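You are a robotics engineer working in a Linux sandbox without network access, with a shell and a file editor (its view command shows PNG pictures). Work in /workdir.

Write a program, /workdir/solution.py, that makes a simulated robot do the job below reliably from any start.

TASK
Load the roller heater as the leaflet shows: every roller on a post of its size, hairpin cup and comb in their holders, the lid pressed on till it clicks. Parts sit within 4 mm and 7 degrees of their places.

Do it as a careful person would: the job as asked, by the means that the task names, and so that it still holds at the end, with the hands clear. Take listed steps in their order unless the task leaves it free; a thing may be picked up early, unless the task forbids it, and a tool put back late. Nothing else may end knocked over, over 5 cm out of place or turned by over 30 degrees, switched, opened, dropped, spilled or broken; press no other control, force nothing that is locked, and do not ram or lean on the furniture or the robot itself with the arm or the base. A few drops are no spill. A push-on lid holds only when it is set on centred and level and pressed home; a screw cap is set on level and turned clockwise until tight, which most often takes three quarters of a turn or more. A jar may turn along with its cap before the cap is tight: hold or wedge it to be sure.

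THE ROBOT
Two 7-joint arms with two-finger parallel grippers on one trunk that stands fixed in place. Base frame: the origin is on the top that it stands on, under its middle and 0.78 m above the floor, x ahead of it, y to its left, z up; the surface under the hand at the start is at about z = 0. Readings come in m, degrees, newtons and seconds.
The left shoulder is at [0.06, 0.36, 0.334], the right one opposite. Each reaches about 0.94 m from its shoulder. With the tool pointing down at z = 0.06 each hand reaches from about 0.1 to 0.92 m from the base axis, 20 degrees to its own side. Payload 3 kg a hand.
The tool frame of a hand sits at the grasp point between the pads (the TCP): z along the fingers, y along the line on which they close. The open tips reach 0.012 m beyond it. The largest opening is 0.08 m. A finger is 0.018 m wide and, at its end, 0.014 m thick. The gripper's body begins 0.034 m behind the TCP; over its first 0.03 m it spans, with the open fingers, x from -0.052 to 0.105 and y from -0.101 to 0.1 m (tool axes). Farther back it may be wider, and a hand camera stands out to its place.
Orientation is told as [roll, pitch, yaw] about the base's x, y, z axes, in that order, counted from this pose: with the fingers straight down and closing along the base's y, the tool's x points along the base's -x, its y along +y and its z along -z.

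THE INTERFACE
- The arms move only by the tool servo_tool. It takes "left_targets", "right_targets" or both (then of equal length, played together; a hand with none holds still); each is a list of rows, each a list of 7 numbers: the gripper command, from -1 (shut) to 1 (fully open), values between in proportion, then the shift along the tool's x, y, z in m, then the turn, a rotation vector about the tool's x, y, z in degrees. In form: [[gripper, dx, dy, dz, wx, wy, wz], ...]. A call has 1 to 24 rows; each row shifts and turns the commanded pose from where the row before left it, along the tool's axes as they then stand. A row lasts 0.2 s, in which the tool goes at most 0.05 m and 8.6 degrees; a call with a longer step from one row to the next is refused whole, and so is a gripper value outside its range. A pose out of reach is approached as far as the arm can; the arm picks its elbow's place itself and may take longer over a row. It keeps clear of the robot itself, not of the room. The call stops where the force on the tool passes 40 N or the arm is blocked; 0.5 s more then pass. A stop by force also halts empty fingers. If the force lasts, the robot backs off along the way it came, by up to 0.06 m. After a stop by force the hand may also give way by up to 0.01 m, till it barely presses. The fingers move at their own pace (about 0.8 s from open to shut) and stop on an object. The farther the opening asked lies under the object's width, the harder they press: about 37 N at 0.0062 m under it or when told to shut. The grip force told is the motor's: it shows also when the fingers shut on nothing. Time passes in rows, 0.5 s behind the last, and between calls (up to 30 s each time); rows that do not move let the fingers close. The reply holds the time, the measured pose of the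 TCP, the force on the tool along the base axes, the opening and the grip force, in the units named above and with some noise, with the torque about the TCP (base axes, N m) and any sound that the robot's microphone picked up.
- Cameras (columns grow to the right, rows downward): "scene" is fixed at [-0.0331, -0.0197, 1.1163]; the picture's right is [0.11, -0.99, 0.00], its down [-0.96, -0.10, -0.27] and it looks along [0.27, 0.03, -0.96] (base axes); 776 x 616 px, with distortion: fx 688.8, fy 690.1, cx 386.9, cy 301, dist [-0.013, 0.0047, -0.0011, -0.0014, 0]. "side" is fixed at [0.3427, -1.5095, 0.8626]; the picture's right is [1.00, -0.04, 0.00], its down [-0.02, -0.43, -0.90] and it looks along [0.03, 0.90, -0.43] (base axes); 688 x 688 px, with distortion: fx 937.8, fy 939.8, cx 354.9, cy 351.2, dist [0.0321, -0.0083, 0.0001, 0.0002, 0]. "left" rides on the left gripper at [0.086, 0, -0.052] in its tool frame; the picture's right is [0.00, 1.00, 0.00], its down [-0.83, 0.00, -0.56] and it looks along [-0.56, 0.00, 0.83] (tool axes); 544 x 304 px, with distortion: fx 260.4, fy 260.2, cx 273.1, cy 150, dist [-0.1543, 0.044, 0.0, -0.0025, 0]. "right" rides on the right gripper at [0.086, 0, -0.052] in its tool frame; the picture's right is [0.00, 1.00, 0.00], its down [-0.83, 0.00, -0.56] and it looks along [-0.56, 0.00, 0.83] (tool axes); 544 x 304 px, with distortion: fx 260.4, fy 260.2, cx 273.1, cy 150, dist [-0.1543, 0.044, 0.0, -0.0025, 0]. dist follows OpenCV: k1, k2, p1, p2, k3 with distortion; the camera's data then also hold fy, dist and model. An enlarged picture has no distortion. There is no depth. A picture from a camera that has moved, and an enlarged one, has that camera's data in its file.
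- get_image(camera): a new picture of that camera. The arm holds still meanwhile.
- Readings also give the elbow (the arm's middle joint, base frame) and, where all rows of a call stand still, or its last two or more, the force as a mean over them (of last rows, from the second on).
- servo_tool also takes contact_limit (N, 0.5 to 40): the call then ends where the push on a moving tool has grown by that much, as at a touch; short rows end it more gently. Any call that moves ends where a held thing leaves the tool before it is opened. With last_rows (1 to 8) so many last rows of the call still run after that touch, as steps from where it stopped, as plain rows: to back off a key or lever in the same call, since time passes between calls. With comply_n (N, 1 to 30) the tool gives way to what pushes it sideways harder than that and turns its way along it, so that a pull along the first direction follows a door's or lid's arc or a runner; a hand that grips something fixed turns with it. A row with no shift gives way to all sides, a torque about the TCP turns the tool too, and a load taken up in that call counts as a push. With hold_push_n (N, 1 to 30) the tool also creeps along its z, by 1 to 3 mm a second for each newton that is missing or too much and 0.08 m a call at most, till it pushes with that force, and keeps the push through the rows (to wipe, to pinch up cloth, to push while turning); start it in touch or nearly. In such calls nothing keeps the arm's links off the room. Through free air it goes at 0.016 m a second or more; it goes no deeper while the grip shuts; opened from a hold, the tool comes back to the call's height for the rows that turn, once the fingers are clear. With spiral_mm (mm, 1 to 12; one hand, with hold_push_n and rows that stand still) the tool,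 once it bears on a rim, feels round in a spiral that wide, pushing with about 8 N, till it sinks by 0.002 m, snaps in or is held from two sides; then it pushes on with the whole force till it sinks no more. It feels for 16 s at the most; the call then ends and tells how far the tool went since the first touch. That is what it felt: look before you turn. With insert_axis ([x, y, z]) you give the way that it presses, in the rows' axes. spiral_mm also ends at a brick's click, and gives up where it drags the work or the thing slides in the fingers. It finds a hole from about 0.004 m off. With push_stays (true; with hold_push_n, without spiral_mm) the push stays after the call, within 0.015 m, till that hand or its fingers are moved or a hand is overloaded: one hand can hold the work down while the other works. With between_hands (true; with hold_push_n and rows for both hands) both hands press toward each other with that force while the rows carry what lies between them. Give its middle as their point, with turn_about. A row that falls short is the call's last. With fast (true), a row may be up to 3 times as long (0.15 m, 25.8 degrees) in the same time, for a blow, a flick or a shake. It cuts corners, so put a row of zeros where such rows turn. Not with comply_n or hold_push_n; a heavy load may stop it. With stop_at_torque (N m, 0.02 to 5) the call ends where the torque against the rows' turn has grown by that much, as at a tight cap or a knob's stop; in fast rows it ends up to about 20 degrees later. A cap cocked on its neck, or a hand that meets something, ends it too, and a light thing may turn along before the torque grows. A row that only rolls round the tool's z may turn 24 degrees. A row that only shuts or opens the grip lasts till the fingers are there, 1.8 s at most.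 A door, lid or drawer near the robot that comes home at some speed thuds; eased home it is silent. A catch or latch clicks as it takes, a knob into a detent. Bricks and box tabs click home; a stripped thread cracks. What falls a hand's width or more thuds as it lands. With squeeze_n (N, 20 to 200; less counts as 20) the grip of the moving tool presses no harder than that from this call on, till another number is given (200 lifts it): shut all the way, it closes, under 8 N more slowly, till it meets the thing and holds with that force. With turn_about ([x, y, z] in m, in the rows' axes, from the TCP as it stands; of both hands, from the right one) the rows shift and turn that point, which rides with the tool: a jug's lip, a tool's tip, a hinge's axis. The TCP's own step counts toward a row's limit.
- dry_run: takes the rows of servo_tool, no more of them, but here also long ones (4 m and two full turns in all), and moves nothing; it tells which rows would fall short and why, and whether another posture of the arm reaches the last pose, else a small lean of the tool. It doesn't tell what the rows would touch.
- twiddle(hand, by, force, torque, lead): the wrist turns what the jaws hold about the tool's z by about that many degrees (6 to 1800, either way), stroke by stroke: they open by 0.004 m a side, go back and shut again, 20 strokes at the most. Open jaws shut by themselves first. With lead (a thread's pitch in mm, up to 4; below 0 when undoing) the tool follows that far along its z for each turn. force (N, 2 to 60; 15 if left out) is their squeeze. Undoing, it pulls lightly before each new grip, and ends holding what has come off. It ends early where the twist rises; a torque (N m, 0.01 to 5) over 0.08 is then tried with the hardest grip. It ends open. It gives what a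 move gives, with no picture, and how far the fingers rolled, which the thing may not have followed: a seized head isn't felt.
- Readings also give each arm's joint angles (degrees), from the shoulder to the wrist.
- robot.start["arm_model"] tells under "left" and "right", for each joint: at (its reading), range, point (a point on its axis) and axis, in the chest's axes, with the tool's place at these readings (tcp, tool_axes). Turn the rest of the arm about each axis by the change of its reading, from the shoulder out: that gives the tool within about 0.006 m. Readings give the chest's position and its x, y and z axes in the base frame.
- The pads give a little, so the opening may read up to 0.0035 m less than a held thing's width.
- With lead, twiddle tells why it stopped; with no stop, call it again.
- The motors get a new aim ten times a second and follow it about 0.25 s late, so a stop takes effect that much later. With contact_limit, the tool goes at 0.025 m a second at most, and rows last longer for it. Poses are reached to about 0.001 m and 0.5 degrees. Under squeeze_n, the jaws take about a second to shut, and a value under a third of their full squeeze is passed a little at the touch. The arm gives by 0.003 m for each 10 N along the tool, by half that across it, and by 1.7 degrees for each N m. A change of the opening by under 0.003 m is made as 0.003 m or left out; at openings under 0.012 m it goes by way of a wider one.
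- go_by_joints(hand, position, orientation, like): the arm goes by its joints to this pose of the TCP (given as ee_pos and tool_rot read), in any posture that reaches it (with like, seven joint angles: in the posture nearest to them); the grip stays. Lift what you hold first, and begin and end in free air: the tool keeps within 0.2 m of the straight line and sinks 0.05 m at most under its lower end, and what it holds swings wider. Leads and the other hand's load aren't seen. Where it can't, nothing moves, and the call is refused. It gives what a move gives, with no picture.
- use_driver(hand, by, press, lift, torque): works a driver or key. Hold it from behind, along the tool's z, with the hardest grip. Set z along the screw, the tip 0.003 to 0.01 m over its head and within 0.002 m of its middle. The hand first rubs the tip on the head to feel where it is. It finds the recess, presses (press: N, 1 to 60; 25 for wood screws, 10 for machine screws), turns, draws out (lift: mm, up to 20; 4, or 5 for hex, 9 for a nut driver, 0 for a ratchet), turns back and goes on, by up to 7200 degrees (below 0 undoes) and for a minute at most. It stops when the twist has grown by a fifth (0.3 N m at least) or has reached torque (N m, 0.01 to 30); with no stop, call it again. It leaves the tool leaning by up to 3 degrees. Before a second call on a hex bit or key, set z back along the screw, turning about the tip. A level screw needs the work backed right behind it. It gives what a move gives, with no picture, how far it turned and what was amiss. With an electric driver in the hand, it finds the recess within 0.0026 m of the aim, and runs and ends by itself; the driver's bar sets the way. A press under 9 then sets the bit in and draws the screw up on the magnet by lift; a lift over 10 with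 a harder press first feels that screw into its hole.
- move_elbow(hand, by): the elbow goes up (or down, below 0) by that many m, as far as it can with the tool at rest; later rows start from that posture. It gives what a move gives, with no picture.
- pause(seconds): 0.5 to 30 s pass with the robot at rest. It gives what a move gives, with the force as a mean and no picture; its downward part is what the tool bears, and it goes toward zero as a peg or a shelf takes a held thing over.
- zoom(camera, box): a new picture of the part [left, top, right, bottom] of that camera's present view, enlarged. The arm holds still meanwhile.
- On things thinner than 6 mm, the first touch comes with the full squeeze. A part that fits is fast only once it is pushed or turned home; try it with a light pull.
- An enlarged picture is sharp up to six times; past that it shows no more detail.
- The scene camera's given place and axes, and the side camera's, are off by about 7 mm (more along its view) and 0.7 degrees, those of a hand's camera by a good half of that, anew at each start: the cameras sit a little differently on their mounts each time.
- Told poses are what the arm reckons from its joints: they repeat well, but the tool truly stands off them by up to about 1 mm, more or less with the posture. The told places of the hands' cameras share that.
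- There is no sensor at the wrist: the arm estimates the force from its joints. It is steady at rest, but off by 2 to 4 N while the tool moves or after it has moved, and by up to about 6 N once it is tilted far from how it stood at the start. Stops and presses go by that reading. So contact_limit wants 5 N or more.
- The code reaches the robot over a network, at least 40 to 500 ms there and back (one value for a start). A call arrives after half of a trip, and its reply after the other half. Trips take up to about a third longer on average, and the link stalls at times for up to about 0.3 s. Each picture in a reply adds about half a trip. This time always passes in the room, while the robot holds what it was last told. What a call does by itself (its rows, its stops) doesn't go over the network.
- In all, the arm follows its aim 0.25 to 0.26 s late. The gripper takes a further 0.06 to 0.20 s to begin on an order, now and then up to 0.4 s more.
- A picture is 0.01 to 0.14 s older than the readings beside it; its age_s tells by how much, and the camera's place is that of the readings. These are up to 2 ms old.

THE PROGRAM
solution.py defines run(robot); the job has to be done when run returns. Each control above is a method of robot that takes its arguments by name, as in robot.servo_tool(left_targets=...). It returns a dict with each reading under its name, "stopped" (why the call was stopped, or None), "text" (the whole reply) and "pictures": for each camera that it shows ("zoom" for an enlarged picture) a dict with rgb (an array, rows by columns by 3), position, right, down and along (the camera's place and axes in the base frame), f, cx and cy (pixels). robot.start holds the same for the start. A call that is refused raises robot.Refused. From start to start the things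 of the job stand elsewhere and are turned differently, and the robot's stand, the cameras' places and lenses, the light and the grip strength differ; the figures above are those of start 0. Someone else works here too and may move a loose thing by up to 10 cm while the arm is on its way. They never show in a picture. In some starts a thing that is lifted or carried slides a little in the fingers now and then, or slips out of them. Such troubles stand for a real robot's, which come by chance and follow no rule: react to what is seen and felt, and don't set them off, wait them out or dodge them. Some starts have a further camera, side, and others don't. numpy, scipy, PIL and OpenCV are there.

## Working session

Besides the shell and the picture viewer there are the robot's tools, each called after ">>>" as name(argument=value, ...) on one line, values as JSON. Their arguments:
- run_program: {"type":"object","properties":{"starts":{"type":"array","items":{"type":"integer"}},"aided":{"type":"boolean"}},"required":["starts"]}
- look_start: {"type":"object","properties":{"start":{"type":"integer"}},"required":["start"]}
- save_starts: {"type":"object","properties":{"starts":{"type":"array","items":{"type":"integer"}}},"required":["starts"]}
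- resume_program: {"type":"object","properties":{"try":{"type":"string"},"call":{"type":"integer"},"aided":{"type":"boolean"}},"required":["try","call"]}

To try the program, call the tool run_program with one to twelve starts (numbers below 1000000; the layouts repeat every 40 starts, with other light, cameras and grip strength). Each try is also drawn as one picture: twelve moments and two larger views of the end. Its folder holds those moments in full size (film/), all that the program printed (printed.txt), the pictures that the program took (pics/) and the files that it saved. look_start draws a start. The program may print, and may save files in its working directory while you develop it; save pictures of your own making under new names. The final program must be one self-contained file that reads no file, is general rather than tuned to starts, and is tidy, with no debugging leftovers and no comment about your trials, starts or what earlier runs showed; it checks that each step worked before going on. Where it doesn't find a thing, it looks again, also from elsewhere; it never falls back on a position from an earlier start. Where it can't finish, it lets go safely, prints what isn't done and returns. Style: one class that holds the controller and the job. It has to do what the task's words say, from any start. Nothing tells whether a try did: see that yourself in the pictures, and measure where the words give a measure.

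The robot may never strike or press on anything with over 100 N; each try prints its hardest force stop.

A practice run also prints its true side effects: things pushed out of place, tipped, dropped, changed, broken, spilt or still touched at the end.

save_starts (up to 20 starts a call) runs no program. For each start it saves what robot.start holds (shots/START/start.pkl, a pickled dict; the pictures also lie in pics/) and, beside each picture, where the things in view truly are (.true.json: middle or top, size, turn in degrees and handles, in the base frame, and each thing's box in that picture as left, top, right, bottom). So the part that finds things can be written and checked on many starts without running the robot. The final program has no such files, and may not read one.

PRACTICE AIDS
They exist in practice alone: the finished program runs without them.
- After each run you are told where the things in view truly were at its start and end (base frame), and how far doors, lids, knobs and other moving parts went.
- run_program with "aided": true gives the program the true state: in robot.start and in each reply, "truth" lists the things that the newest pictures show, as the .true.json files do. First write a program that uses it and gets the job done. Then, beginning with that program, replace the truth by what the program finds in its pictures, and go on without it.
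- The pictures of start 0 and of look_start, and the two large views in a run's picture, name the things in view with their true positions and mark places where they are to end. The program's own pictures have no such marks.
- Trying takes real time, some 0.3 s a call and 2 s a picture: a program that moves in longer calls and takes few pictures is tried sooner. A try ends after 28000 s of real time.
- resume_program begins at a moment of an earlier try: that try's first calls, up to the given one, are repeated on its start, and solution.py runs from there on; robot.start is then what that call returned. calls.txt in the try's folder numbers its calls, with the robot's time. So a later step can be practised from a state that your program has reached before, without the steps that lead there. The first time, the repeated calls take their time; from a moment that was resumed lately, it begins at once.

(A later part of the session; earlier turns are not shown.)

```bash
cd /workdir; cat src/e_sight.py
```

```text
    # ------------------------------------------------------------ pictures and fitting

    def as_view(self, camera, picture):
        balls = [np.column_stack(self.body(hand, self.joints(hand), self.width(hand))[:2]) for hand in HANDS]
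        told = pose(picture["position"], Rotation.from_matrix(
            np.column_stack([picture[axis] for axis in ("right", "down", "along")])).as_matrix())
        return SimpleNamespace(camera=camera, told=told, frame=told @ self.mounts[camera], white=self.whites[camera],
                               rgb=cv2.GaussianBlur(np.asarray(picture["rgb"], np.float32), (0, 0), 0.7),
                               focus=np.array([picture["f"], picture.get("fy", picture["f"])]),
                               centre=np.array([picture["cx"], picture["cy"]]), dist=picture.get("dist", np.zeros(5)),
                               robot=np.vstack(balls))

    def look(self, camera):
        return self.as_view(camera, self.call("get_image", camera=camera)["pictures"][camera])

    def tiles(self):
        """Enlarged pictures from the scene camera that cover the mat and its surroundings."""
        whole, views = self.as_view("scene", self.robot.start["pictures"]["scene"]), []
        for spot in place_points(self.mat, [(-0.04, y, 0.03) for y in (0.39, 0.13, -0.13, -0.39)]):
            middle, half = pixels(whole, spot), 0.25 * whole.focus[0] / norm(spot - whole.frame[:3, 3])
            middle = np.clip(middle, half, np.array(whole.rgb.shape[1::-1]) - half)
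            box = np.r_[middle - half, middle + half].astype(int).tolist()
            views.append(self.as_view("scene", self.call("zoom", camera="scene", box=box)["pictures"]["zoom"]))
        return views

    def peek(self, hands, targets, spins, leans, distance):
        """Takes a hand to where its camera looks at one of the targets; gives that view, or None."""
        choices = list(product(targets, spins, leans))
        tools = [viewpoint(target, distance, spin, lean) for target, spin, lean in choices]
        costs = np.array([abs(lean - leans[0]) / 15 for _, _, lean in choices])
        plan = self.best_way(hands, tools, costs, 0.08, self.solids(), (0,), 0.02)
        if not plan:
            return None
        self.arrange(plan.hand, plan.q, plan.mate)
        return self.look(plan.hand)

    def holder(self, thing):
        return next((hand for hand in HANDS if self.load[hand] and self.load[hand].thing is thing), None)

    def screens(self, view, thing):
        """Spheres over all that may hide the thing in a view."""
        balls = [view.robot]
        for other in self.things:
            hand = self.holder(other)
            if other is not thing:
                balls.append(placed_spheres(other.kind, self.tool(hand) @ self.load[hand].grip if hand else other.frame))
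        return np.vstack(balls)

    def judge(self, thing, frame, views):
        """How well the views bear out the thing at this frame, and how much of it the best of them shows."""
        marks, seen, tinted = [], 0, thing is HEATER
        for view in views:
            edge = edge_marks(view, thing.kind, frame, 0.0014)
            used = edge.shown & edge.inside & ~hidden(view.frame[:3, 3], edge.points, self.screens(view, thing))
            marks.extend(edge.marks[used])
            seen = max(seen, used.sum() / max(edge.shown.sum(), 1))
            for index, piece in enumerate(LOOKS[thing.kind]):
                coloured = has_colour(edge.inner[used & (edge.pieces == index)], piece.colour)
                tinted |= coloured.sum() > max(3, 0.35 * len(coloured))
        return np.mean(marks or 0) * (1 if tinted else 0.3), seen

    def fit(self, thing, frame, views, spread, reach, axes=np.eye(3), cameras=()):
        """Moves the frame until the thing's contour lies on the edges in the views.

        The spread tells how far it may shift along and turn about the axes. The mounts of the given cameras are fitted too."""
        spread = np.concatenate([spread, *(MOUNT_SPREAD[int(camera == "scene")] for camera in cameras)])
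        mounts = [np.r_[self.mounts[camera][:3, 3], rotvec(self.mounts[camera][:3, :3])] for camera in cameras]
        total, screens = np.concatenate([np.zeros(6), *mounts]) / spread, [self.screens(view, thing) for view in views]
        for width in np.geomspace(reach, 0.0015, 5):
            rows, misses, noises = [], [], []
            for view, balls in zip(views, screens):
                view.frame = view.told @ self.mounts[view.camera]
                points, normals, _ = edge_matches(view, thing.kind, frame, width, balls)
                rays, rot = points - view.frame[:3, 3], view.frame[:3, :3]
                blocks = [normals @ axes, np.cross(points - frame[:3, 3], normals) @ axes]
                for camera in cameras:
                    blocks += [-part @ rot * (camera == view.camera) for part in (normals, np.cross(rays, normals))]
                rows.append(np.hstack(blocks) * spread)
                misses.append(dot(normals, rays))
                noises.append(0.0005 + norm(rays, axis=1) / view.focus[0])
            rows, misses, noises = (np.concatenate(part) for part in (rows, misses, noises))
            change = np.zeros(len(spread))
            for scale in np.geomspace(width, width / 4, 6):
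                weights = 1 / (1 + ((misses + rows @ change) / scale) ** 2) ** 2 / noises ** 2
                change = -np.linalg.solve(rows.T * weights @ rows + np.eye(len(spread)), rows.T * weights @ misses + total)
            total += change
            change *= spread
            around = pose(frame[:3, 3], axes)
            frame = around @ nudge(change[:6]) @ inv(around) @ frame
            for i, camera in enumerate(cameras, 1):
                self.mounts[camera] = self.mounts[camera] @ nudge(change[6 * i:6 * i + 6])
            for view in views:
                view.frame = view.told @ self.mounts[view.camera]
        return frame

    def closed_end(self, thing, frame, view):
        """1 where the view shows that a roller's closed end is its frame's top, -1 where its foot, else 0."""
        eye = view.frame[:3, 3]
        side = np.sign((eye - frame[:3, 3]) @ frame[:3, 2])
        face = place_points(frame, [(x, y, side * HALF[thing.kind][2]) for x, y in product((-0.003, 0, 0.003), repeat=2)])
        rgb, inside = colours_at(view, face[None])
        facing = side * unit(eye - face[4]) @ frame[:3, 2]
        if facing < 0.3 or not inside.all() or hidden(eye, face, self.screens(view, thing)).any():
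            return 0
        return side * np.sign(np.median(tint(rgb, LOOKS[thing.kind][0].colour)) - 0.18)

    def place(self, thing, frame, views, reach):
        """Fits a thing that rests near this frame: its new frame, score, how much of it shows, whether its ends are told."""
        views = [view for view in views if edge_marks(view, thing.kind, frame, 0).inside.any()]
        if not views:
            return SimpleNamespace(frame=frame, score=0, seen=0, told=False)
        frame, told = self.fit(thing, frame, views, ROLLED if thing.kind in ROLLERS else ON_GROUND, reach), 0
        if abs(frame[2, 2]) < 0.7:
            told = sum(self.closed_end(thing, frame, view) for view in views)
            frame = frame @ spun(180 * (told < 0), X)
        elif thing.kind in ROLLERS and frame[2, 2] > np.cos(np.radians(5)):
            frame = pose(frame[:3, 3])
        score, seen = self.judge(thing, frame, views)
        return SimpleNamespace(frame=frame, score=score, seen=seen, told=told != 0)

    # ------------------------------------------------------------ finding things

    def ground(self, kind):
        """A grid of spots on whatever a thing of this kind may rest on."""
        spots = np.stack([*np.mgrid[-0.05:0.65:0.003, -0.75:0.75:0.003], np.zeros((234, 500))], -1)
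        if kind == "heater":
            return spots + MAT_TOP * Z
        for frame, half, _ in [(self.mat, np.r_[MAT, 0], False), *heater_solids(self.heater)[:2]]:
            over = (np.abs(place_points(inv(frame), spots)[..., :2]) < half[:2]).all(-1)
            spots[over, 2] = frame[2, 3] + half[2]
        return spots

    def missing(self, kind):
        return len(SEATS[kind]) - sum(thing.kind == kind for thing in self.things)

    def find_heater(self, views):
        ground = self.ground("heater")
        fits = [self.place(HEATER, frame, views, 0.006) for view in views for frame in likely_frames(view, "heater", ground, 3)]
        best = max((fit for fit in fits if fit.seen > SEEN), key=lambda fit: fit.score, default=None)
        return best.frame if best and best.score > 0.5 else None

    def search(self, views):
        """Looks in the views for the things that are not known, and takes the best matches that do not overlap."""
        found = []
        for kind in filter(self.missing, SEATS):
            ground = self.ground(kind)
            frames = [frame for view in views for frame in likely_frames(view, kind, ground, self.missing(kind) + 3)]
            frames += [self.seat_frame(kind, seat) for seat in self.free_seats(kind)]
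            for frame in frames:
                thing = SimpleNamespace(kind=kind, frame=frame, seat=None, told=False)
                if not self.overlaps(thing):
                    fit = self.place(thing, frame, views, 0.004)
                    thing.frame, thing.told = fit.frame, fit.told
                    found += [thing] if fit.score > FOUND / 2 else []
        while found:
            ratings = np.array([self.judge(thing, thing.frame, views) for thing in found])
            best = (ratings[:, 0] * (ratings[:, 1] > SEEN) * (3 + ratings[:, 1])).argmax()
            if ratings[best, 0] < FOUND or ratings[best, 1] <= SEEN:
                break
            self.settle(found[best], found[best].frame)
            self.things.append(found[best])
            found = [thing for thing in found if self.missing(thing.kind) and not self.overlaps(thing)]

    def overlaps(self, thing):
        balls = placed_spheres(thing.kind, thing.frame)
        others = [other for other in self.things if not self.holder(other) and (thing.kind == "lid") == (other.kind == "lid")]
        return gap(balls[:, :3], balls[:, 3], [thing_solids(other.kind, other.frame)[0] for other in others]) < -0.005

    def settle(self, thing, frame):
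        """Notes where a thing is and whether that is one of its seats."""
        thing.frame, thing.seat = frame, None
        for index in range(len(SEATS[thing.kind])):
            seat = self.seat_frame(thing.kind, index)
            square = thing.kind not in FLAT or abs(frame[:3, 0] @ seat[:3, 1]) < 0.08
            if norm(frame[:3, 3] - seat[:3, 3]) < 0.006 and frame[2, 2] > 0.98 and square:
                thing.frame, thing.seat = seat, index

    def recheck(self, things, views):
        """Fits known things anew, and forgets and returns those that the views show to be gone."""
        gone = []
        for thing in things:
            fit = self.place(thing, thing.frame, views, 0.005)
            if fit.seen > SEEN and fit.score > FOUND - 0.1:
                self.settle(thing, fit.frame)
                thing.told |= fit.told
            elif fit.seen > SEEN + 0.2:
                gone.append(thing)
        self.things = [thing for thing in self.things if not any(thing is other for other in gone)]
        return gone

    def move_heater(self, frame):
        self.heater = frame
        for thing in self.things:
            if thing.seat is not None:
                thing.frame = self.seat_frame(thing.kind, thing.seat)

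    def sight_heater(self, views):
        """Follows the heater if it has been moved."""
        fit = self.place(HEATER, self.heater, views, 0.006)
        if fit.seen > SEEN / 2 and fit.score < 0.4:
            frame = self.find_heater(self.tiles())
            if frame is not None and apart(frame, self.heater)[0] > 0.003:
                self.move_heater(frame)
                raise Setback("the heater has been moved")
        elif fit.score > self.judge(HEATER, self.heater, views)[0] + 0.05:
            self.move_heater(fit.frame)

    def balance(self, views):
        """Sets each camera's white by the bare front of the heater."""
        plain = place_points(self.heater, [[(x, y, BASE[2]) for x in (-0.103, -0.068) for y in np.linspace(-0.12, 0.12, 9)]])
        for camera in self.whites:
            samples = (colours_at(view, plain) for view in views if view.camera == camera)
            white = np.median(np.vstack([np.ones((1, 3)), *(rgb[inside & (rgb.max(-1) < 245)] for rgb, inside in samples)]), 0)
            self.whites[camera] *= (white + 6) / (white + 6).mean()

    def prepare(self):
        """Finds the heater and the mat, and looks at the heater from several sides."""
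        self.heater, self.things = None, []
        self.park(PARKS[self.setbacks % 3])
        view = self.look("scene")
        rough = self.find_heater([view])
        if rough is None:
            raise Setback("the heater is not to be seen")
        self.heater = self.fit(HEATER, rough, [view], LEVEL, 0.008, cameras=["scene"])
        self.mat = self.fit(PAD, self.heater @ pose(0.028 * X), [view], LEVEL, 0.03)
        tiles = self.tiles()
        self.balance(tiles)
        self.search(tiles)
        views = [self.peek([hand], [self.heater[:3, 3] + 0.04 * Z], range(spin - 30, spin + 31, 20), [lean], distance)
                 for hand, (distance, spin, lean) in product(HANDS, SIDES)]
        self.calibrate(tiles, [view for view in views if view])

    def calibrate(self, tiles, views):
        """Fits the heater's place and the mounts of all cameras to the views of it."""
        found = (self.find_heater([view]) for view in views)
        heater = next((frame for frame in found if frame is not None), None)
        if heater is None:
            raise Setback("the hands' cameras do not find the heater")
        shift = heater @ inv(self.heater)
        self.heater, self.mat, self.things = moved(heater, (MAT_TOP - heater[2, 3]) * Z), shift @ self.mat, []
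        self.mounts["scene"] = inv(tiles[0].told) @ shift @ tiles[0].frame
        self.balance(views)
        for reach in (0.014, 0.004):
            self.heater = self.fit(HEATER, self.heater, views + tiles, LEVEL, reach, cameras=list(self.mounts))
        self.mat = self.fit(PAD, moved(self.mat, (MAT_TOP - self.mat[2, 3]) * Z), tiles, LEVEL, 0.012)
        if min(self.judge(HEATER, self.heater, [view for view in views if view.camera == hand])[0] for hand in HANDS) < FOUND:
            raise Setback("the cameras do not agree on the heater")
        self.prepared = True

    def survey(self):
        """Checks on everything from the scene camera; what that does not show, the hands look for."""
        views = self.tiles()
        self.sight_heater(views)
        self.recheck(self.things, views)
        self.search(views)
        spots = place_points(self.mat, list(product((-0.2, -0.03, 0.14), (-0.48, -0.3, -0.1, 0.1, 0.3, 0.48), [0.03])))
        around = np.array(list(product((-0.06, 0, 0.06), (-0.06, 0, 0.06), [0])))
        shade = [hidden(views[0].frame[:3, 3], spot + around, views[0].robot).sum() for spot in spots]
        for spot in spots[np.argsort(np.negative(shade), kind="stable")]:
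            if sum(map(self.missing, SEATS)) <= self.written_off:
                break
            view = self.peek(HANDS, [spot], range(0, 360, 30), (15, 0, 30, -15), 0.27)
            self.search([view] if view else [])
        self.written_off = sum(map(self.missing, SEATS))

    def inspect(self, thing):
        """Looks at the ends of a lying roller until it is plain which is the closed one."""
        heading = np.degrees(np.arctan2(thing.frame[1, 2], thing.frame[0, 2]))
        for spins, distance in product([(0, 180, 25, -25, 155, 205), (0, 35, -35), (180, 145, 215)], (0.22, 0.3)):
            if thing.told:
                return
            view = self.peek(HANDS, [thing.frame[:3, 3]], heading + np.array(spins), (-12, 0, -24), distance)
            if view and self.recheck([thing], [view]):
                raise Setback(f"the {thing.kind} part is not where it was")
        if not thing.told:
            raise Setback(f"the ends of a {thing.kind} roller are not to be seen")

    def sight(self, thing, views, required=True):
        """Fits the thing that is to be taken, and its neighbours, to the views from close by."""
        before = thing.frame
        fit = self.place(thing, thing.frame, views, 0.007)
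        score, seen = self.judge(thing, fit.frame, views[-1:])
        if score < FOUND - 0.1 and (required or seen > SEEN) or fit.frame[:3, 2] @ before[:3, 2] < 0:
            thing.frame = fit.frame if score > FOUND else before
            raise Setback(f"the {thing.kind} part is not as it was")
        if seen > SEEN / 2:
            thing.frame = fit.frame
        near = [other for other in self.things if other is not thing and other.seat is None
                and apart(other.frame, before)[0] < 0.1]
        if not self.setbacks and self.recheck(near, views[-1:]):
            raise Setback(f"something near the {thing.kind} part has been moved")

    def sight_load(self, hand, views):
        """Follows the load if it has slid in the fingers."""
        load, tool = self.load[hand], self.tool(hand)
        before = tool @ load.grip
        frame = self.fit(load.thing, before, views, IN_FINGERS, 0.008, tool[:3, :3])
        if self.judge(load.thing, frame, views)[0] > max(FOUND - 0.1, self.judge(load.thing, before, views)[0] + 0.05):
            load.grip = settled(load.thing.kind, inv(tool) @ frame)
```

```bash
cd /workdir; cat tmp/build.sh tmp/dev.py tmp/x5.py tmp/m_all.py; echo ----; cat tmp/t3.py; echo ----; cat tmp/v.py tmp/show.py; ls runs shots tmp
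```

```text
cd /workdir; cat src/*.py tmp/dev.py tmp/x5.py tmp/$1.py > solution.py; python -c "import ast;ast.parse(open('solution.py').read())"
KINDS={'large hair roller':'large','medium hair roller':'medium','small hair roller':'small','hairpin cup':'cup','setting comb':'comb','clear heater lid':'lid'}
def from_truth(truth):
    things=[]; heater=None
    for t in truth:
        if t['name']=='roller heater': heater=pose([t['centre'][0],t['centre'][1],MAT_TOP])@spun(t['yaw']+90)
        if t['name'] not in KINDS: continue
        k=KINDS[t['name']]; c=np.array(t['centre'],float)
        if t['tilt']>45:
            a=np.radians(t['yaw']+90); f=along_axis(c,np.array([np.cos(a),np.sin(a),0]))
        elif k=='lid': f=pose(c-0.010*Z)@spun(t['yaw']+90)
        elif k=='comb': f=pose(c)@spun(t['yaw']+90)
        else: f=pose(c)
        things.append(SimpleNamespace(kind=k,frame=f,seat=None))
    return heater,things

import time, pickle, traceback
np.set_printoptions(precision=4,suppress=True,linewidth=200)
def dl(a,b): return np.round(np.r_[(a[:3,3]-b[:3,3])*1000],1)
class Dev(RollerLoader):
    tag=''; truth=None; refused=0
    def call(self, control, **a):
        if self.state['time_s']>1700 or self.n>1200: raise RuntimeError('watchdog')
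        try: r=super().call(control,**a)
        except Setback as e:
            self.n+=0; self.refused+=1; print('  REFUSED',a.get('hand'),a.get('position'),str(e)[:150])
            if self.refused>300: raise RuntimeError('watchdog')
            raise
        h=a.get('hand') or ('left' if 'left_targets' in a else 'right' if 'right_targets' in a else None)
        o={k:v for k,v in a.items() if 'targets' not in k and k not in('like','position','orientation','hand')}
        self.n+=1
        if control in('zoom','get_image'):
            cam=a['camera']; self.truth=r.get('truth') or self.truth
            self.shots.append(dict(tag=self.tag,cam=cam,pic=r['pictures']['zoom' if control=='zoom' else cam],truth=r.get('truth'),tools={h:self.tool(h) for h in HANDS},q={h:self.joints(h) for h in HANDS},w={h:self.width(h) for h in HANDS},loads={h:(l.thing.kind,l.grip) for h,l in self.load.items() if l},things=[dict(vars(t)) for t in self.things],heater=self.heater,mat=self.mat,mounts=dict(self.mounts),whites={k:v.copy() for k,v in self.whites.items()}))
            if control!='zoom': print('  SNAP',len(self.shots)-1,cam,self.tag)
        elif control=='dry_run': pass
        elif h and (control!='go_by_joints' or r['stopped']): print(f"  #{self.n} {control[:5]} {h[0]} {o} t={r['time_s']} p={r[h+'_ee_pos']} rot={r[h+'_tool_rot']} F={r[h+'_contact_force']} T={r[h+'_wrist_torque']} w={r[h+'_gripper_width']} g={r[h+'_grasp_force']} stop={r['stopped']}",[l for l in r['text'].split('\n') if 'heard' in l.lower()])
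        return r
    def err(self,t,f=None):
        f=t.frame if f is None else f
        if not self.truth: return ''
        c=[x for x in from_truth(self.truth)[1] if x.kind==t.kind]
        return dl(f,min(c,key=lambda x:apart(x.frame,f)[0]).frame) if c else 'unseen'
    def survey(self):
        self.tag='survey'; n=len(self.shots); super().survey()
        print('SURVEY shots',n,len(self.shots)-1,'missing',{k:self.missing(k) for k in SEATS if self.missing(k)},'seated',sum(t.seat is not None for t in self.things))
    def calibrate(self,a,b):
        super().calibrate(a,b); print('CALIB',len(b),self.heater[:3,3],np.degrees(rotvec(self.heater[:3,:3])),'mat',(inv(self.heater)@self.mat)[:3,3],self.whites)
    def move_heater(self,f): print('HEATER MOVES',dl(f,self.heater),apart(f,self.heater)[1]); super().move_heater(f)
    def inspect(self,t): self.tag='inspect'; super().inspect(t)
    def recheck(self,things,views):
        g=super().recheck(things,views)
        for t in g: print('  GONE',t.kind,t.frame[:3,3],t.seat,vars(self.place(t,t.frame,views,.005)).get('score'),'err',self.err(t))
        return g
    def sight(self,t,views,required=True):
        b=t.frame; super().sight(t,views,required); print('  SIGHT',t.kind,'moved',dl(t.frame,b),'err',self.err(t),np.round(self.judge(t,t.frame,views[-1:]),2))
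    def sight_load(self,h,views):
        l=self.load[h]; g=l.grip; super().sight_load(h,views); f=self.tool(h)@l.grip
        print('  LOAD',l.thing.kind,'slid',dl(l.grip,g),round(apart(l.grip,g)[1],1),'err',self.err(l.thing,f),np.round(self.judge(l.thing,f,views),2))
    def take(self,p):
        print('TAKE',p.thing.kind,p.thing.frame[:3,3],'lying' if abs(p.thing.frame[2,2])<.7 else '',p.hand,round(p.cost,1),round(p.gap,4),'aside' if p.clear_of else ''); self.tag='take '+p.thing.kind; super().take(p)
    def seat(self,p):
        print('SEAT',p.hand,p.seat,p.lift,round(p.cost,1),round(p.gap,4)); self.tag='seat '+self.load[p.hand].thing.kind; super().seat(p)
    def set_down(self,h): print('SETDOWN'); super().set_down(h)
    def hand_over(self,m): print('MEET'); self.tag='meet'; super().hand_over(m)
def run(robot):
    import sys; sys.stdout=open('log.txt','w',buffering=1)
    d=Dev(robot); d.shots=[]; d.n=0
    try: MAIN(d)
    except Exception: traceback.print_exc(file=sys.stdout)
    finally:
        sys.stdout=sys.__stdout__; pickle.dump(d.shots,open('shots.pkl','wb'))
        L=open('log.txt').read().splitlines(); print('\n'.join(l[:160] for l in L if l.startswith(('Setback','Not','The','Trace')) or 'Error' in l))
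def MAIN(d): d.run()
----
import sys,json,pickle,time,glob
exec(''.join(open(f).read() for f in sorted(glob.glob('src/*.py')))); exec(open('tmp/dev.py').read())
np.set_printoptions(precision=3,suppress=True,linewidth=170)
class Off(RollerLoader):
    def setq(self,h,q):
        self.state[h+'_joint angles']=np.degrees(q); T=tool_pose(self.arms[h],q); self.state[h+'_ee_pos']=T[:3,3]
        self.state[h+'_tool_rot']=Rotation.from_matrix((T@DOWN)[:3,:3]).as_euler('xyz',degrees=True); self.aim[h]=T
    def travel(self,h,g):
        if np.abs(g-self.joints(h)).max()<.03: return
        try: st=self.route(h,g)
        except Setback:
            q=np.array([self.joints(h),g]); print('NOWAY',h,self.load[h] and self.load[h].thing.kind,np.degrees(q).round(),self.clearance(h,q,self.solids(),self.load[h]),limit_room(self.arms[h],q),tool_pose(self.arms[h],q)[:,:3,3],np.degrees(self.joints(OTHER[h])).round())
            raise
        L=np.linalg.norm(np.diff([self.joints(h)]+st,axis=0),axis=1).sum(); D=np.linalg.norm(g-self.joints(h))
        if L>D+1.5: self.log.append(f'[long {len(st)} {L:.1f}/{D:.1f}]')
        self.setq(h,g)
    def servo(self,h,goal,step=0,**o):
        p=follow(self.arms[h],self.joints(h),goal)
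        if p is None: return 'unreachable'
        self.setq(h,p[-1])
    def grip(self,h,o,**k):
        self.opening[h]=o; self.state[h+'_gripper_width']=o or self.w
    def close_on(self,h,t,g,o): self.w=span(t.kind,g); super().close_on(h,t,g,o)
    def reachable(self,*a): return True
    def look(self,*a): pass
    def sight(self,*a,**k): pass
    sight_load=sight_heater=inspect=survey=prepare=press_home=sight
    def take(self,p):
        self.log.append(f"\n  {p.thing.kind} {p.thing.frame[:2,3]} {'LY' if abs(p.thing.frame[2,2])<.7 else ''} {'ASIDE' if p.clear_of else ''} "+d(p)+(f' off {p.grasp[:3,3]}' if p.thing.kind=='comb' or abs(p.thing.frame[2,2])<.7 else '')); super().take(p)
    def seat(self,p): self.log.append(f'| seat lift {p.lift} '+d(p)); super().seat(p)
    def hand_over(self,m): self.log.append(f'\n      MEET {m.cost:.1f} {m.offer.goal[:3,3]} {m.offer.goal[:3,2]} {np.degrees(m.offer.low).round().astype(int).tolist()} {np.degrees(m.take.low).round().astype(int).tolist()}'); super().hand_over(m)
    def set_down(self,h):
        t=self.load[h].thing; super().set_down(h); t.frame[2,3]+=.004; self.log.append(f'| SETDOWN {t.frame[:3,3]}')
def make(s):
    st=pickle.load(open(f'shots/{s}/start.pkl','rb')); R=Off(SimpleNamespace(start=st)); R.log=[]
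    R.heater,R.things=from_truth(json.load(open(f'shots/{s}/pics/000_scene.true.json'))['things']); R.mat=R.heater@pose([.03,0,0])
    return R
def d(p): return f"{p.hand[0]} c{p.cost:.1f} gap {p.gap*1000:.0f} room {p.room*1000:.0f} lean {np.degrees(np.arccos(min(1,-p.goal[2,2]))):.0f}"
if __name__=='__main__':
  flip=int(sys.argv[1]); full=int(sys.argv[2])
  for s in map(int,sys.argv[3:]):
    R=make(s); t0=time.time()
    for t in R.things:
        if flip and abs(t.frame[2,2])<.7: t.frame=t.frame@spun(180,X)
    R.run(); lines=' '.join(R.log).split('\n')
    if full==2: lines=[l for l in lines if any(k in l for k in ('long','SETDOWN')) and 'lid' not in l or any(float(x)>8 for x in __import__('re').findall(r'(?: c|MEET )([\d.]+)',l)) and 'lid' not in l]
    if not full: lines=[l for l in lines if any(k in l for k in ('LY','ASIDE','MEET','comb','long','SETDOWN')) or 'lean 0' not in l.split('|')[0]]
    print(s,'seated',sum(t.seat is not None for t in R.things),'t %.0f'%(time.time()-t0),'\n'.join(lines),flush=True)
----
import sys,json,pickle,time,glob
exec(''.join(open(f).read() for f in sorted(glob.glob('src/*.py')))); exec(open('tmp/dev.py').read())
np.set_printoptions(precision=2,suppress=True,linewidth=190)
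def loader(s):
    return RollerLoader(SimpleNamespace(start=pickle.load(open(f'shots/{s%40}/start.pkl','rb'))))
def at(R,shot):
    for h in HANDS:
        R.state[h+'_joint angles']=np.degrees(shot['q'][h]); R.state[h+'_gripper_width']=shot['w'][h]; T=shot['tools'][h]
        R.state[h+'_ee_pos']=T[:3,3]; R.state[h+'_tool_rot']=Rotation.from_matrix((T@DOWN)[:3,:3]).as_euler('xyz',degrees=True)
    return R.as_view(shot['cam'],shot['pic'])
def draw(view,items,k=2,R=None):
    im=cv2.resize(np.clip(view.rgb[:,:,::-1]*1.2,0,255).astype(np.uint8),None,fx=k,fy=k,interpolation=cv2.INTER_CUBIC)
    for t,f in items:
        e=edge_marks(view,t.kind,f,.0014); hid=hidden(view.frame[:3,3],e.points,R.screens(view,t)) if R else e.shown*False
        for p,m,h in zip(pixels(view,e.points[e.shown]),e.marks[e.shown],hid[e.shown]):
            if abs(p).max()<3000: cv2.circle(im,tuple(int(v) for v in (((p+.5)*k-.5)*8)),10,(255,128,0) if h else (0,255,0) if m>.5 else (0,0,255),-1,cv2.LINE_AA,3)
    return im
def delta(a,b): return np.r_[(a[:3,3]-b[:3,3])*1000,np.degrees(rotvec(a[:3,:3]@b[:3,:3].T))]
HEAT=SimpleNamespace(kind='heater')
import sys,pickle,cv2,numpy as np
S=pickle.load(open(sys.argv[1]+'/shots.pkl','rb')); cols=int(sys.argv[2]); out=[]
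if len(sys.argv)==3:
    print([(i,s['tag']) for i,s in enumerate(S)]); sys.exit()
for i in map(int,sys.argv[3:]):
    im=cv2.resize(S[i]['pic']['rgb'][:,:,::-1],(544,304)).copy(); cv2.putText(im,f"{i} {S[i]['tag']}",(3,14),0,.5,(0,255,255)); out.append(im)
while len(out)%cols: out.append(out[0]*0)
cv2.imwrite('tmp/m0.png',np.vstack([np.hstack(out[i:i+cols]) for i in range(0,len(out),cols)]))
runs:
003_start4
004_start4
005_start0
006_start7
007_start7
008_start7
009_start7
010_start32
010_start7
011_start23
012_start17
012_start21
013_start17
013_start21
014_start1
014_start22
014_start26
014_start5
015_start22
015_start5

shots:
0
1
10
11
12
13
14
15
16
17
18
19
2
20
21
22
23
24
25
26
27
28
29
3
30
31
32
33
34
35
36
37
38
39
4
5
6
7
8
9

tmp:
base.py
build.sh
cal.pkl
cam.py
dev.py
e1.py
e2.py
e3.py
e4.py
g1.py
g2.py
k1.py
k2.py
k3.py
kin.py
m0.png
m1.png
m2.png
m_all.py
m_survey.py
mont.py
o0.txt
o1
o1.txt
o2
show.py
t1.py
t2.py
t3.py
t4.py
v.py
v1.py
v2.py
v3.py
v4.py
v5.py
v6.py
v7.py
v8.py
x1.py
x2.py
x3.py
x4.py
x5.py
xdev.py
```

```bash
cd /workdir; grep -vE "^  #|SNAP" runs/015_start22/log.txt | tail -120
```

```text
  LOAD large slid [0. 0. 0.] 0.0 err [ 0.1 -0.2 -0.1] [0.93 0.79]
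SURVEY shots 28 31 missing {} seated 2
TAKE large [ 0.3535 -0.2267  0.0407]  left 1.8 0.0147 
  SIGHT large moved [ 0.1 -0.2  0.2] err [-0.4  0.1  0.9] [0.89 1.  ]
  SIGHT large moved [ 0.6  0.1 -0.6] err [0.2 0.2 0.3] [0.96 1.  ]
SEAT left 2 0 1.6 0.0117
  LOAD large slid [0. 0. 0.] 0.0 err [ 0.2 -0.4  0.6] [0.97 0.91]
SURVEY shots 35 38 missing {} seated 3
TAKE large [ 0.1108 -0.222   0.0199] lying left 11.6 0.0059 
  SIGHT large moved [0.7 1.7 2.1] err [0.5 1.7 2. ] [1. 1.]
  SIGHT large moved [-0.   0.8  0.1] err [0.5 2.5 2.1] [0.99 1.  ]
Setback: the left hand did not get hold of the large part
SURVEY shots 42 45 missing {} seated 3
TAKE large [ 0.1152 -0.2211  0.022 ] lying left 11.2 0.0073 
  SIGHT large moved [1.6 1.2 1.4] err [-0.1  2.1  3.5] [1. 1.]
  SIGHT large moved [ 0.3  0.3 -1.1] err [0.2 2.4 2.4] [0.98 1.  ]
SETDOWN
SURVEY shots 48 51 missing {} seated 3
TAKE large [ 0.4125 -0.3299  0.0316] lying left 5.8 0.006 
  SIGHT large moved [3.7 0.1 0.2] err [2.2 1.2 2.8] [1. 1.]
  SIGHT large moved [-0.7 -0.5 -1.4] err [1.6 0.7 1.3] [1. 1.]
MEET
  LOAD large slid [-2.6  0.   1.8] 1.3 err [ 0.4  0.  -0.1] [0.85 1.  ]
SEAT right 3 0 2.3 0.0119
  LOAD large slid [0. 0. 0.] 0.0 err [-0.1 -0.1  0.3] [0.96 0.83]
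SURVEY shots 57 60 missing {} seated 4
TAKE medium [ 0.21   -0.1548  0.0403]  left 1.1 0.0253 
  SIGHT medium moved [ 0.4 -0.3  0.4] err [ 0.4 -0.1  0.7] [0.94 1.  ]
  SIGHT medium moved [ 0.1  0.  -0.3] err [ 0.5 -0.   0.4] [0.99 1.  ]
SEAT left 0 0 1.3 0.0107
  LOAD medium slid [0. 0. 0.] 0.0 err [ 0.8 -0.1  1.6] [0.78 0.95]
SURVEY shots 64 67 missing {} seated 5
TAKE medium [ 0.4256 -0.2268  0.0407]  right 1.4 0.0428 
  SIGHT medium moved [ 0.6 -0.5  0. ] err [ 0.3 -0.3  0.7] [0.9 1. ]
  SIGHT medium moved [ 0.1 -0.1 -0. ] err [ 0.3 -0.4  0.7] [0.99 1.  ]
SEAT right 1 0 1.7 0.0109
  LOAD medium slid [0. 0. 0.] 0.0 err [ 0.9 -0.4  0.9] [0.98 0.77]
SURVEY shots 71 74 missing {} seated 6
TAKE medium [ 0.2817 -0.2986  0.0405]  left 3.3 0.0158 
  SIGHT medium moved [ 0.5 -0.6  0.3] err [ 0.2 -0.2  0.8] [0.95 1.  ]
  SIGHT medium moved [ 0.1  0.1 -0.6] err [ 0.4 -0.1  0.2] [0.98 1.  ]
SEAT left 2 0 1.9 0.0107
  LOAD medium slid [0. 0. 0.] 0.0 err [-0.1  0.4  0.2] [0.84 1.  ]
SURVEY shots 78 81 missing {} seated 7
TAKE small [ 0.3543 -0.1551  0.0393]  right 1.2 0.0204 
  SIGHT small moved [0.4 0.2 0. ] err [ 0.7  0.1 -0.6] [0.91 1.  ]
  SIGHT small moved [0.3 0.1 0.4] err [ 1.   0.2 -0.2] [1. 1.]
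SEAT right 0 0 1.3 0.01
  LOAD small slid [0. 0. 0.] 0.0 err [-0.4 -0.  -0.2] [0.97 0.84]
SURVEY shots 85 88 missing {} seated 8
TAKE small [ 0.282  -0.227   0.0395]  left 2.0 0.046 
  SIGHT small moved [ 0.2 -0.3 -0.3] err [ 0.3 -0.4 -0.7] [0.89 1.  ]
  SIGHT small moved [ 0.  -0.4  0.3] err [ 0.3 -0.7 -0.4] [0.98 1.  ]
SEAT left 1 0 2.1 0.01
  LOAD small slid [0. 0. 0.] 0.0 err [ 0.8 -0.4  0.3] [1. 1.]
SURVEY shots 92 95 missing {} seated 9
TAKE small [ 0.1224 -0.0942  0.0118] lying left 6.1 0.0108 
  SIGHT small moved [ 0.3 -0.1  0.7] err [ 0.7 -0.3  0.6] [0.92 1.  ]
  SIGHT small moved [-0.2 -0.1  0.2] err [ 0.6 -0.4  0.8] [1. 1.]
MEET
  LOAD small slid [0. 0. 0.] 0.0 err [-0.1  1.3  0.5] [0.93 1.  ]
SEAT right 2 0 2.1 0.0101
  LOAD small slid [-1.   0.   0.1] 0.9 err [ 1.5  0.9 -1.2] [0.99 0.87]
SURVEY shots 102 105 missing {} seated 10
TAKE cup [ 0.3538 -0.2989  0.0324]  left 2.0 0.0309 
  SIGHT cup moved [ 0.5 -0.3  0. ] err [ 0.4 -0.1  0.4] [1. 1.]
  SIGHT cup moved [ 0.1 -0.1 -0.3] err [ 0.5 -0.2  0.1] [1. 1.]
SEAT left 0 0 1.5 0.0085
  LOAD cup slid [0. 0. 0.] 0.0 err [-0.2 -0.3 -0.3] [0.86 0.82]
SURVEY shots 109 112 missing {} seated 11
TAKE lid [0.3554 0.3416 0.0516]  right 14.2 0.0928 aside
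  SIGHT lid moved [-0.2  1.6  0.1] err [ 0.2  1.2 -0.3] [1.   0.74]
  SIGHT lid moved [ 0.2 -0.3  0.4] err [0.4 0.9 0.1] [0.98 0.61]
SETDOWN
SURVEY shots 115 118 missing {} seated 11
TAKE comb [0.2106 0.3201 0.029 ]  right 11.2 0.021 
  REFUSED right [0.21045779752898863, 0.26812982386162165, 0.15601280328704994] go_by_joints was refused: it found no way there; nothing moved
  REFUSED right [0.21045779752898863, 0.26812982386162165, 0.15601280328704994] go_by_joints was refused: it found no way there; nothing moved
  REFUSED right [0.21045779752898863, 0.26812982386162165, 0.15601280328704994] go_by_joints was refused: it found no way there; nothing moved
  REFUSED right [0.21045779752898863, 0.26812982386162165, 0.15601280328704994] go_by_joints was refused: it found no way there; nothing moved
Setback: the right hand ended 57 mm from its goal (stopped in row 2 (left hand): the arm was blocked (arm near the other arm); the commanded pose is now the measured one)
SURVEY shots 119 122 missing {} seated 11
TAKE comb [0.2106 0.3201 0.029 ]  right 11.2 0.0209 
  REFUSED right [0.21045726825977795, 0.2680573446215423, 0.15601271546260315] go_by_joints was refused: it found no way there; nothing moved
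  REFUSED right [0.21045726825977795, 0.2680573446215423, 0.15601271546260315] go_by_joints was refused: it found no way there; nothing moved
  REFUSED right [0.21045726825977795, 0.2680573446215423, 0.15601271546260315] go_by_joints was refused: it found no way there; nothing moved
  REFUSED right [0.21045726825977795, 0.2680573446215423, 0.15601271546260315] go_by_joints was refused: it found no way there; nothing moved
Setback: the right hand ended 18 mm from its goal (None)
SURVEY shots 123 126 missing {} seated 11
TAKE comb [0.2106 0.3201 0.029 ]  right 11.2 0.0209 
  REFUSED right [0.21047117629835232, 0.26806910567436515, 0.1560128337274187] go_by_joints was refused: it found no way there; nothing moved
  REFUSED right [0.21047117629835232, 0.26806910567436515, 0.1560128337274187] go_by_joints was refused: it found no way there; nothing moved
  REFUSED right [0.21047117629835232, 0.26806910567436515, 0.1560128337274187] go_by_joints was refused: it found no way there; nothing moved
  REFUSED right [0.21047117629835232, 0.26806910567436515, 0.1560128337274187] go_by_joints was refused: it found no way there; nothing moved
Setback: the right hand ended 18 mm from its goal (None)
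SURVEY shots 127 130 missing {} seated 11
TAKE comb [0.2106 0.3201 0.029 ]  right 11.2 0.0209 
  REFUSED right [0.21048508826897872, 0.2680829258501898, 0.15601296387426095] go_by_joints was refused: it found no way there; nothing moved
  REFUSED right [0.21048508826897872, 0.2680829258501898, 0.15601296387426095] go_by_joints was refused: it found no way there; nothing moved
  REFUSED right [0.21048508826897872, 0.2680829258501898, 0.15601296387426095] go_by_joints was refused: it found no way there; nothing moved
  REFUSED right [0.21048508826897872, 0.2680829258501898, 0.15601296387426095] go_by_joints was refused: it found no way there; nothing moved
Setback: the right hand ended 42 mm from its goal (stopped in row 3 (left hand): the arm was blocked (arm near the other arm); the commanded pose is now the measured one)
SURVEY shots 131 134 missing {} seated 11
TAKE comb [0.2106 0.3201 0.029 ]  right 11.2 0.0209 
  REFUSED right [0.21046442139416405, 0.2680717908120881, 0.15601304855043768] go_by_joints was refused: it found no way there; nothing moved
  REFUSED right [0.21046442139416405, 0.2680717908120881, 0.15601304855043768] go_by_joints was refused: it found no way there; nothing moved
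  REFUSED right [0.21046442139416405, 0.2680717908120881, 0.15601304855043768] go_by_joints was refused: it found no way there; nothing moved
  REFUSED right [0.21046442139416405, 0.2680717908120881, 0.15601304855043768] go_by_joints was refused: it found no way there; nothing moved
Setback: the right hand ended 24 mm from its goal (None)
SURVEY shots 135 138 missing {} seated 11
TAKE comb [0.2106 0.3201 0.029 ]  right 11.2 0.0209 
  REFUSED right [0.21046637660797252, 0.2680928070289691, 0.15601319782439915] go_by_joints was refused: it found no way there; nothing moved
  REFUSED right [0.21046637660797252, 0.2680928070289691, 0.15601319782439915] go_by_joints was refused: it found no way there; nothing moved
  REFUSED right [0.21046637660797252, 0.2680928070289691, 0.15601319782439915] go_by_joints was refused: it found no way there; nothing moved
  REFUSED right [0.21046637660797252, 0.2680928070289691, 0.15601319782439915] go_by_joints was refused: it found no way there; nothing moved
Setback: the right hand ended 18 mm from its goal (None)
Setback: no clear way for the right arm
Setback: no clear way for the right arm
Setback: no clear way for the right arm
Not loaded: comb (1), lid (1)
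```

```bash
cd /workdir; grep -vE "^  #|SNAP" runs/015_start5/log.txt | tail -75; ls runs/015_start5 runs/015_start22; cat tmp/g2.py
```

```text
SEAT left 2 0 2.5 0.0099
Setback: the small part slipped out of the left hand
SURVEY shots 88 91 missing {} seated 8
TAKE small [ 0.3173 -0.288   0.0396]  left 2.7 0.0118 
  SIGHT small moved [ 0.2 -0.1 -0.3] err [ 0.5 -0.1 -0.7] [0.95 1.  ]
  SIGHT small moved [ 0.1 -0.   0.5] err [ 0.6 -0.1 -0.2] [0.95 1.  ]
SEAT left 2 0 2.5 0.0099
  LOAD small slid [0. 0. 0.] 0.0 err [ 0.5 -0.1  0.3] [1. 1.]
SURVEY shots 95 98 missing {} seated 9
TAKE small [ 0.1671 -0.0912  0.0117] lying left 4.6 0.0104 
  SIGHT small moved [1.1 0.1 0.3] err [-0.8  0.9 -0. ] [0.96 1.  ]
  SIGHT small moved [0.2 0.  1. ] err [-0.6  1.   0.9] [1. 1.]
MEET
  LOAD small slid [-0.8  0.   1. ] 1.8 err [-0.5 -0.3  0.6] [0.91 1.  ]
SEAT right 1 0 1.9 0.0101
  LOAD small slid [0. 0. 0.] 0.0 err [-0.4  0.1  0.8] [0.97 0.92]
SURVEY shots 105 108 missing {} seated 10
TAKE cup [ 0.4038 -0.1987  0.0325]  right 1.4 0.0278 
  SIGHT cup moved [ 0.4 -0.8  0.1] err [ 0.1 -0.5  0.6] [1. 1.]
  SIGHT cup moved [ 0.3  0.2 -0.4] err [ 0.4 -0.3  0.2] [1. 1.]
SEAT right 0 0 1.4 0.009
  LOAD cup slid [ 0.3 -0.   1.2] 0.1 err [-0.2  1.5 -0.8] [0.79 0.71]
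SURVEY shots 112 115 missing {} seated 11
TAKE lid [0.4041 0.4422 0.0522]  left 8.8 0.0903 aside
  SIGHT lid moved [ 1.   0.6 -0.3] err [ 0.1  0.8 -0.1] [1.   0.75]
  SIGHT lid moved [ 0.  -0.   0.2] err [0.2 0.8 0.2] [0.97 0.63]
SETDOWN
SURVEY shots 118 121 missing {} seated 11
TAKE comb [0.2605 0.4194 0.029 ]  right 6.5 0.0182 
  REFUSED right [0.2605597724035841, 0.436767574758417, 0.15602005748949319] go_by_joints was refused: it found no way there; nothing moved
  REFUSED right [0.2605597724035841, 0.436767574758417, 0.15602005748949319] go_by_joints was refused: it found no way there; nothing moved
  REFUSED right [0.2605597724035841, 0.436767574758417, 0.15602005748949319] go_by_joints was refused: it found no way there; nothing moved
  SIGHT comb moved [-0.8  0.1 -0. ] err [-0.2 -0.4  0. ] [1.   0.85]
  SIGHT comb moved [-0.   0.1 -0.1] err [-0.2 -0.4 -0.1] [1. 1.]
SEAT right 0 0.006 4.9 0.0058
  LOAD comb slid [0. 0. 0.] 0.0 err [ 0.3 -0.3  0.3] [0.89 1.  ]
SURVEY shots 125 128 missing {} seated 12
TAKE lid [0.4628 0.4258 0.0515]  left 1.0 0.0334 
  SIGHT lid moved [0.7 1.4 0.1] err [ 0.5  1.2 -0.4] [0.97 0.75]
  SIGHT lid moved [ 0.1 -0.1  0.4] err [0.6 1.1 0. ] [0.93 0.63]
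SEAT left 0 0 0.7 0.019
  LOAD lid slid [ 0.8  0.  -0.7] 0.1 err [-0.  -0.5  1.4] [0.86 0.51]
Setback: the left hand ended 8 mm from its goal (None)
  GONE medium [0.3628 0.119  0.081 ] 2 0.4098227539153595 err [-0.2  0.  -0. ]
  GONE small [0.3118 0.233  0.081 ] 0 0.3 err [-0.2  0.  -0. ]
  GONE small [0.3118 0.119  0.081 ] 2 0.3 err [-0.2  1.  -0. ]
  GONE small [0.3118 0.176  0.081 ] 1 0.3 err [-1.2  0.  -0. ]
SURVEY shots 132 153 missing {'medium': 1} seated 9
TAKE small [ 0.4603 -0.4086  0.031 ]  right 6.5 0.0465 
Setback: the right arm has no room where it is to go
  GONE small [ 0.3384 -0.3715  0.0128] None 0.0649048320416762 err [  26.4 -489.5  -68.2]
  GONE small [ 0.4603 -0.4086  0.031 ] None 0.011478069423926368 err [ 148.3 -526.6  -50. ]
SURVEY shots 154 175 missing {'medium': 1, 'small': 1} seated 9
  GONE small [ 0.3143 -0.3985  0.0126] None 0.0 err [   2.3 -516.5  -68.4]
Setback: the small part is not where it was
SURVEY shots 177 193 missing {'medium': 1, 'small': 1} seated 9
TAKE small [ 0.4609 -0.4084  0.031 ]  right 6.6 0.0465 
Setback: the right arm has no room where it is to go
  GONE small [ 0.4609 -0.4084  0.031 ] None 0.022989937241719226 err [ 148.9 -526.4  -50. ]
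SURVEY shots 194 215 missing {'medium': 1, 'small': 2} seated 9
TAKE small [ 0.5943 -0.581   0.0134] lying right 4.7 0.0122 
Setback: the right arm has no room where it is to go
SURVEY shots 216 219 missing {'medium': 1, 'small': 2} seated 9
TAKE small [ 0.5943 -0.581   0.0134] lying right 4.5 0.0118 
Setback: the right arm has no room where it is to go
SURVEY shots 220 223 missing {'medium': 1, 'small': 2} seated 9
TAKE small [ 0.5943 -0.581   0.0134] lying right 4.7 0.0122 
Setback: the right arm has no room where it is to go
SURVEY shots 224 227 missing {'medium': 1, 'small': 2} seated 9
TAKE small [ 0.5943 -0.581   0.0134] lying right 5.3 0.0116 
Setback: the right arm has no room where it is to go
SURVEY shots 228 231 missing {'medium': 1, 'small': 2} seated 9
TAKE small [ 0.5943 -0.581   0.0134] lying right 5.1 0.0118 
Setback: the right arm has no room where it is to go
Not loaded: medium (1), small (3)
runs/015_start22:
calls.txt
film
film.png
log.txt
pics
printed.txt
shots.pkl
solution.py

runs/015_start5:
calls.txt
film
film.png
log.txt
pics
printed.txt
shots.pkl
solution.py
exec(open('tmp/v.py').read())
R=loader(22)
def T(p,r): return pose(p,Rotation.from_euler('xyz',r,degrees=True).as_matrix())@DOWN
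for name,p,r in (('blocked',[0.2267,0.2651,0.1621],[1.8,36.2,-87.7]),('blocked',[0.2625,0.2598,0.1782],[5.3,36.1,-82.2])):
    q=postures(R.arms['right'],T(p,r)); q=q[np.argsort(effort(R.arms['right'],q))[[0,5,10]]]
    for x in q:
        c,rad,l=R.body('right',x,.02); print(name,np.degrees(x).round(),link_frames(R.arms['right'],x)[4]@np.r_[R.arms['right'].points[3],1])
        for m in PARKS:
            o,orad,ol=R.body('left',m,.04); d=cdist(c,o)-rad[:,None]-orad
            print('   ',np.degrees(m[0]),{(a,b):round(1000*d[l==a][:,ol==b].min()) for a in (4,5,6,7) for b in (0,1,2,3) if d[l==a][:,ol==b].min()<.09})
print(T([0.2267,0.2651,0.1621],[1.8,36.2,-87.7]))
```

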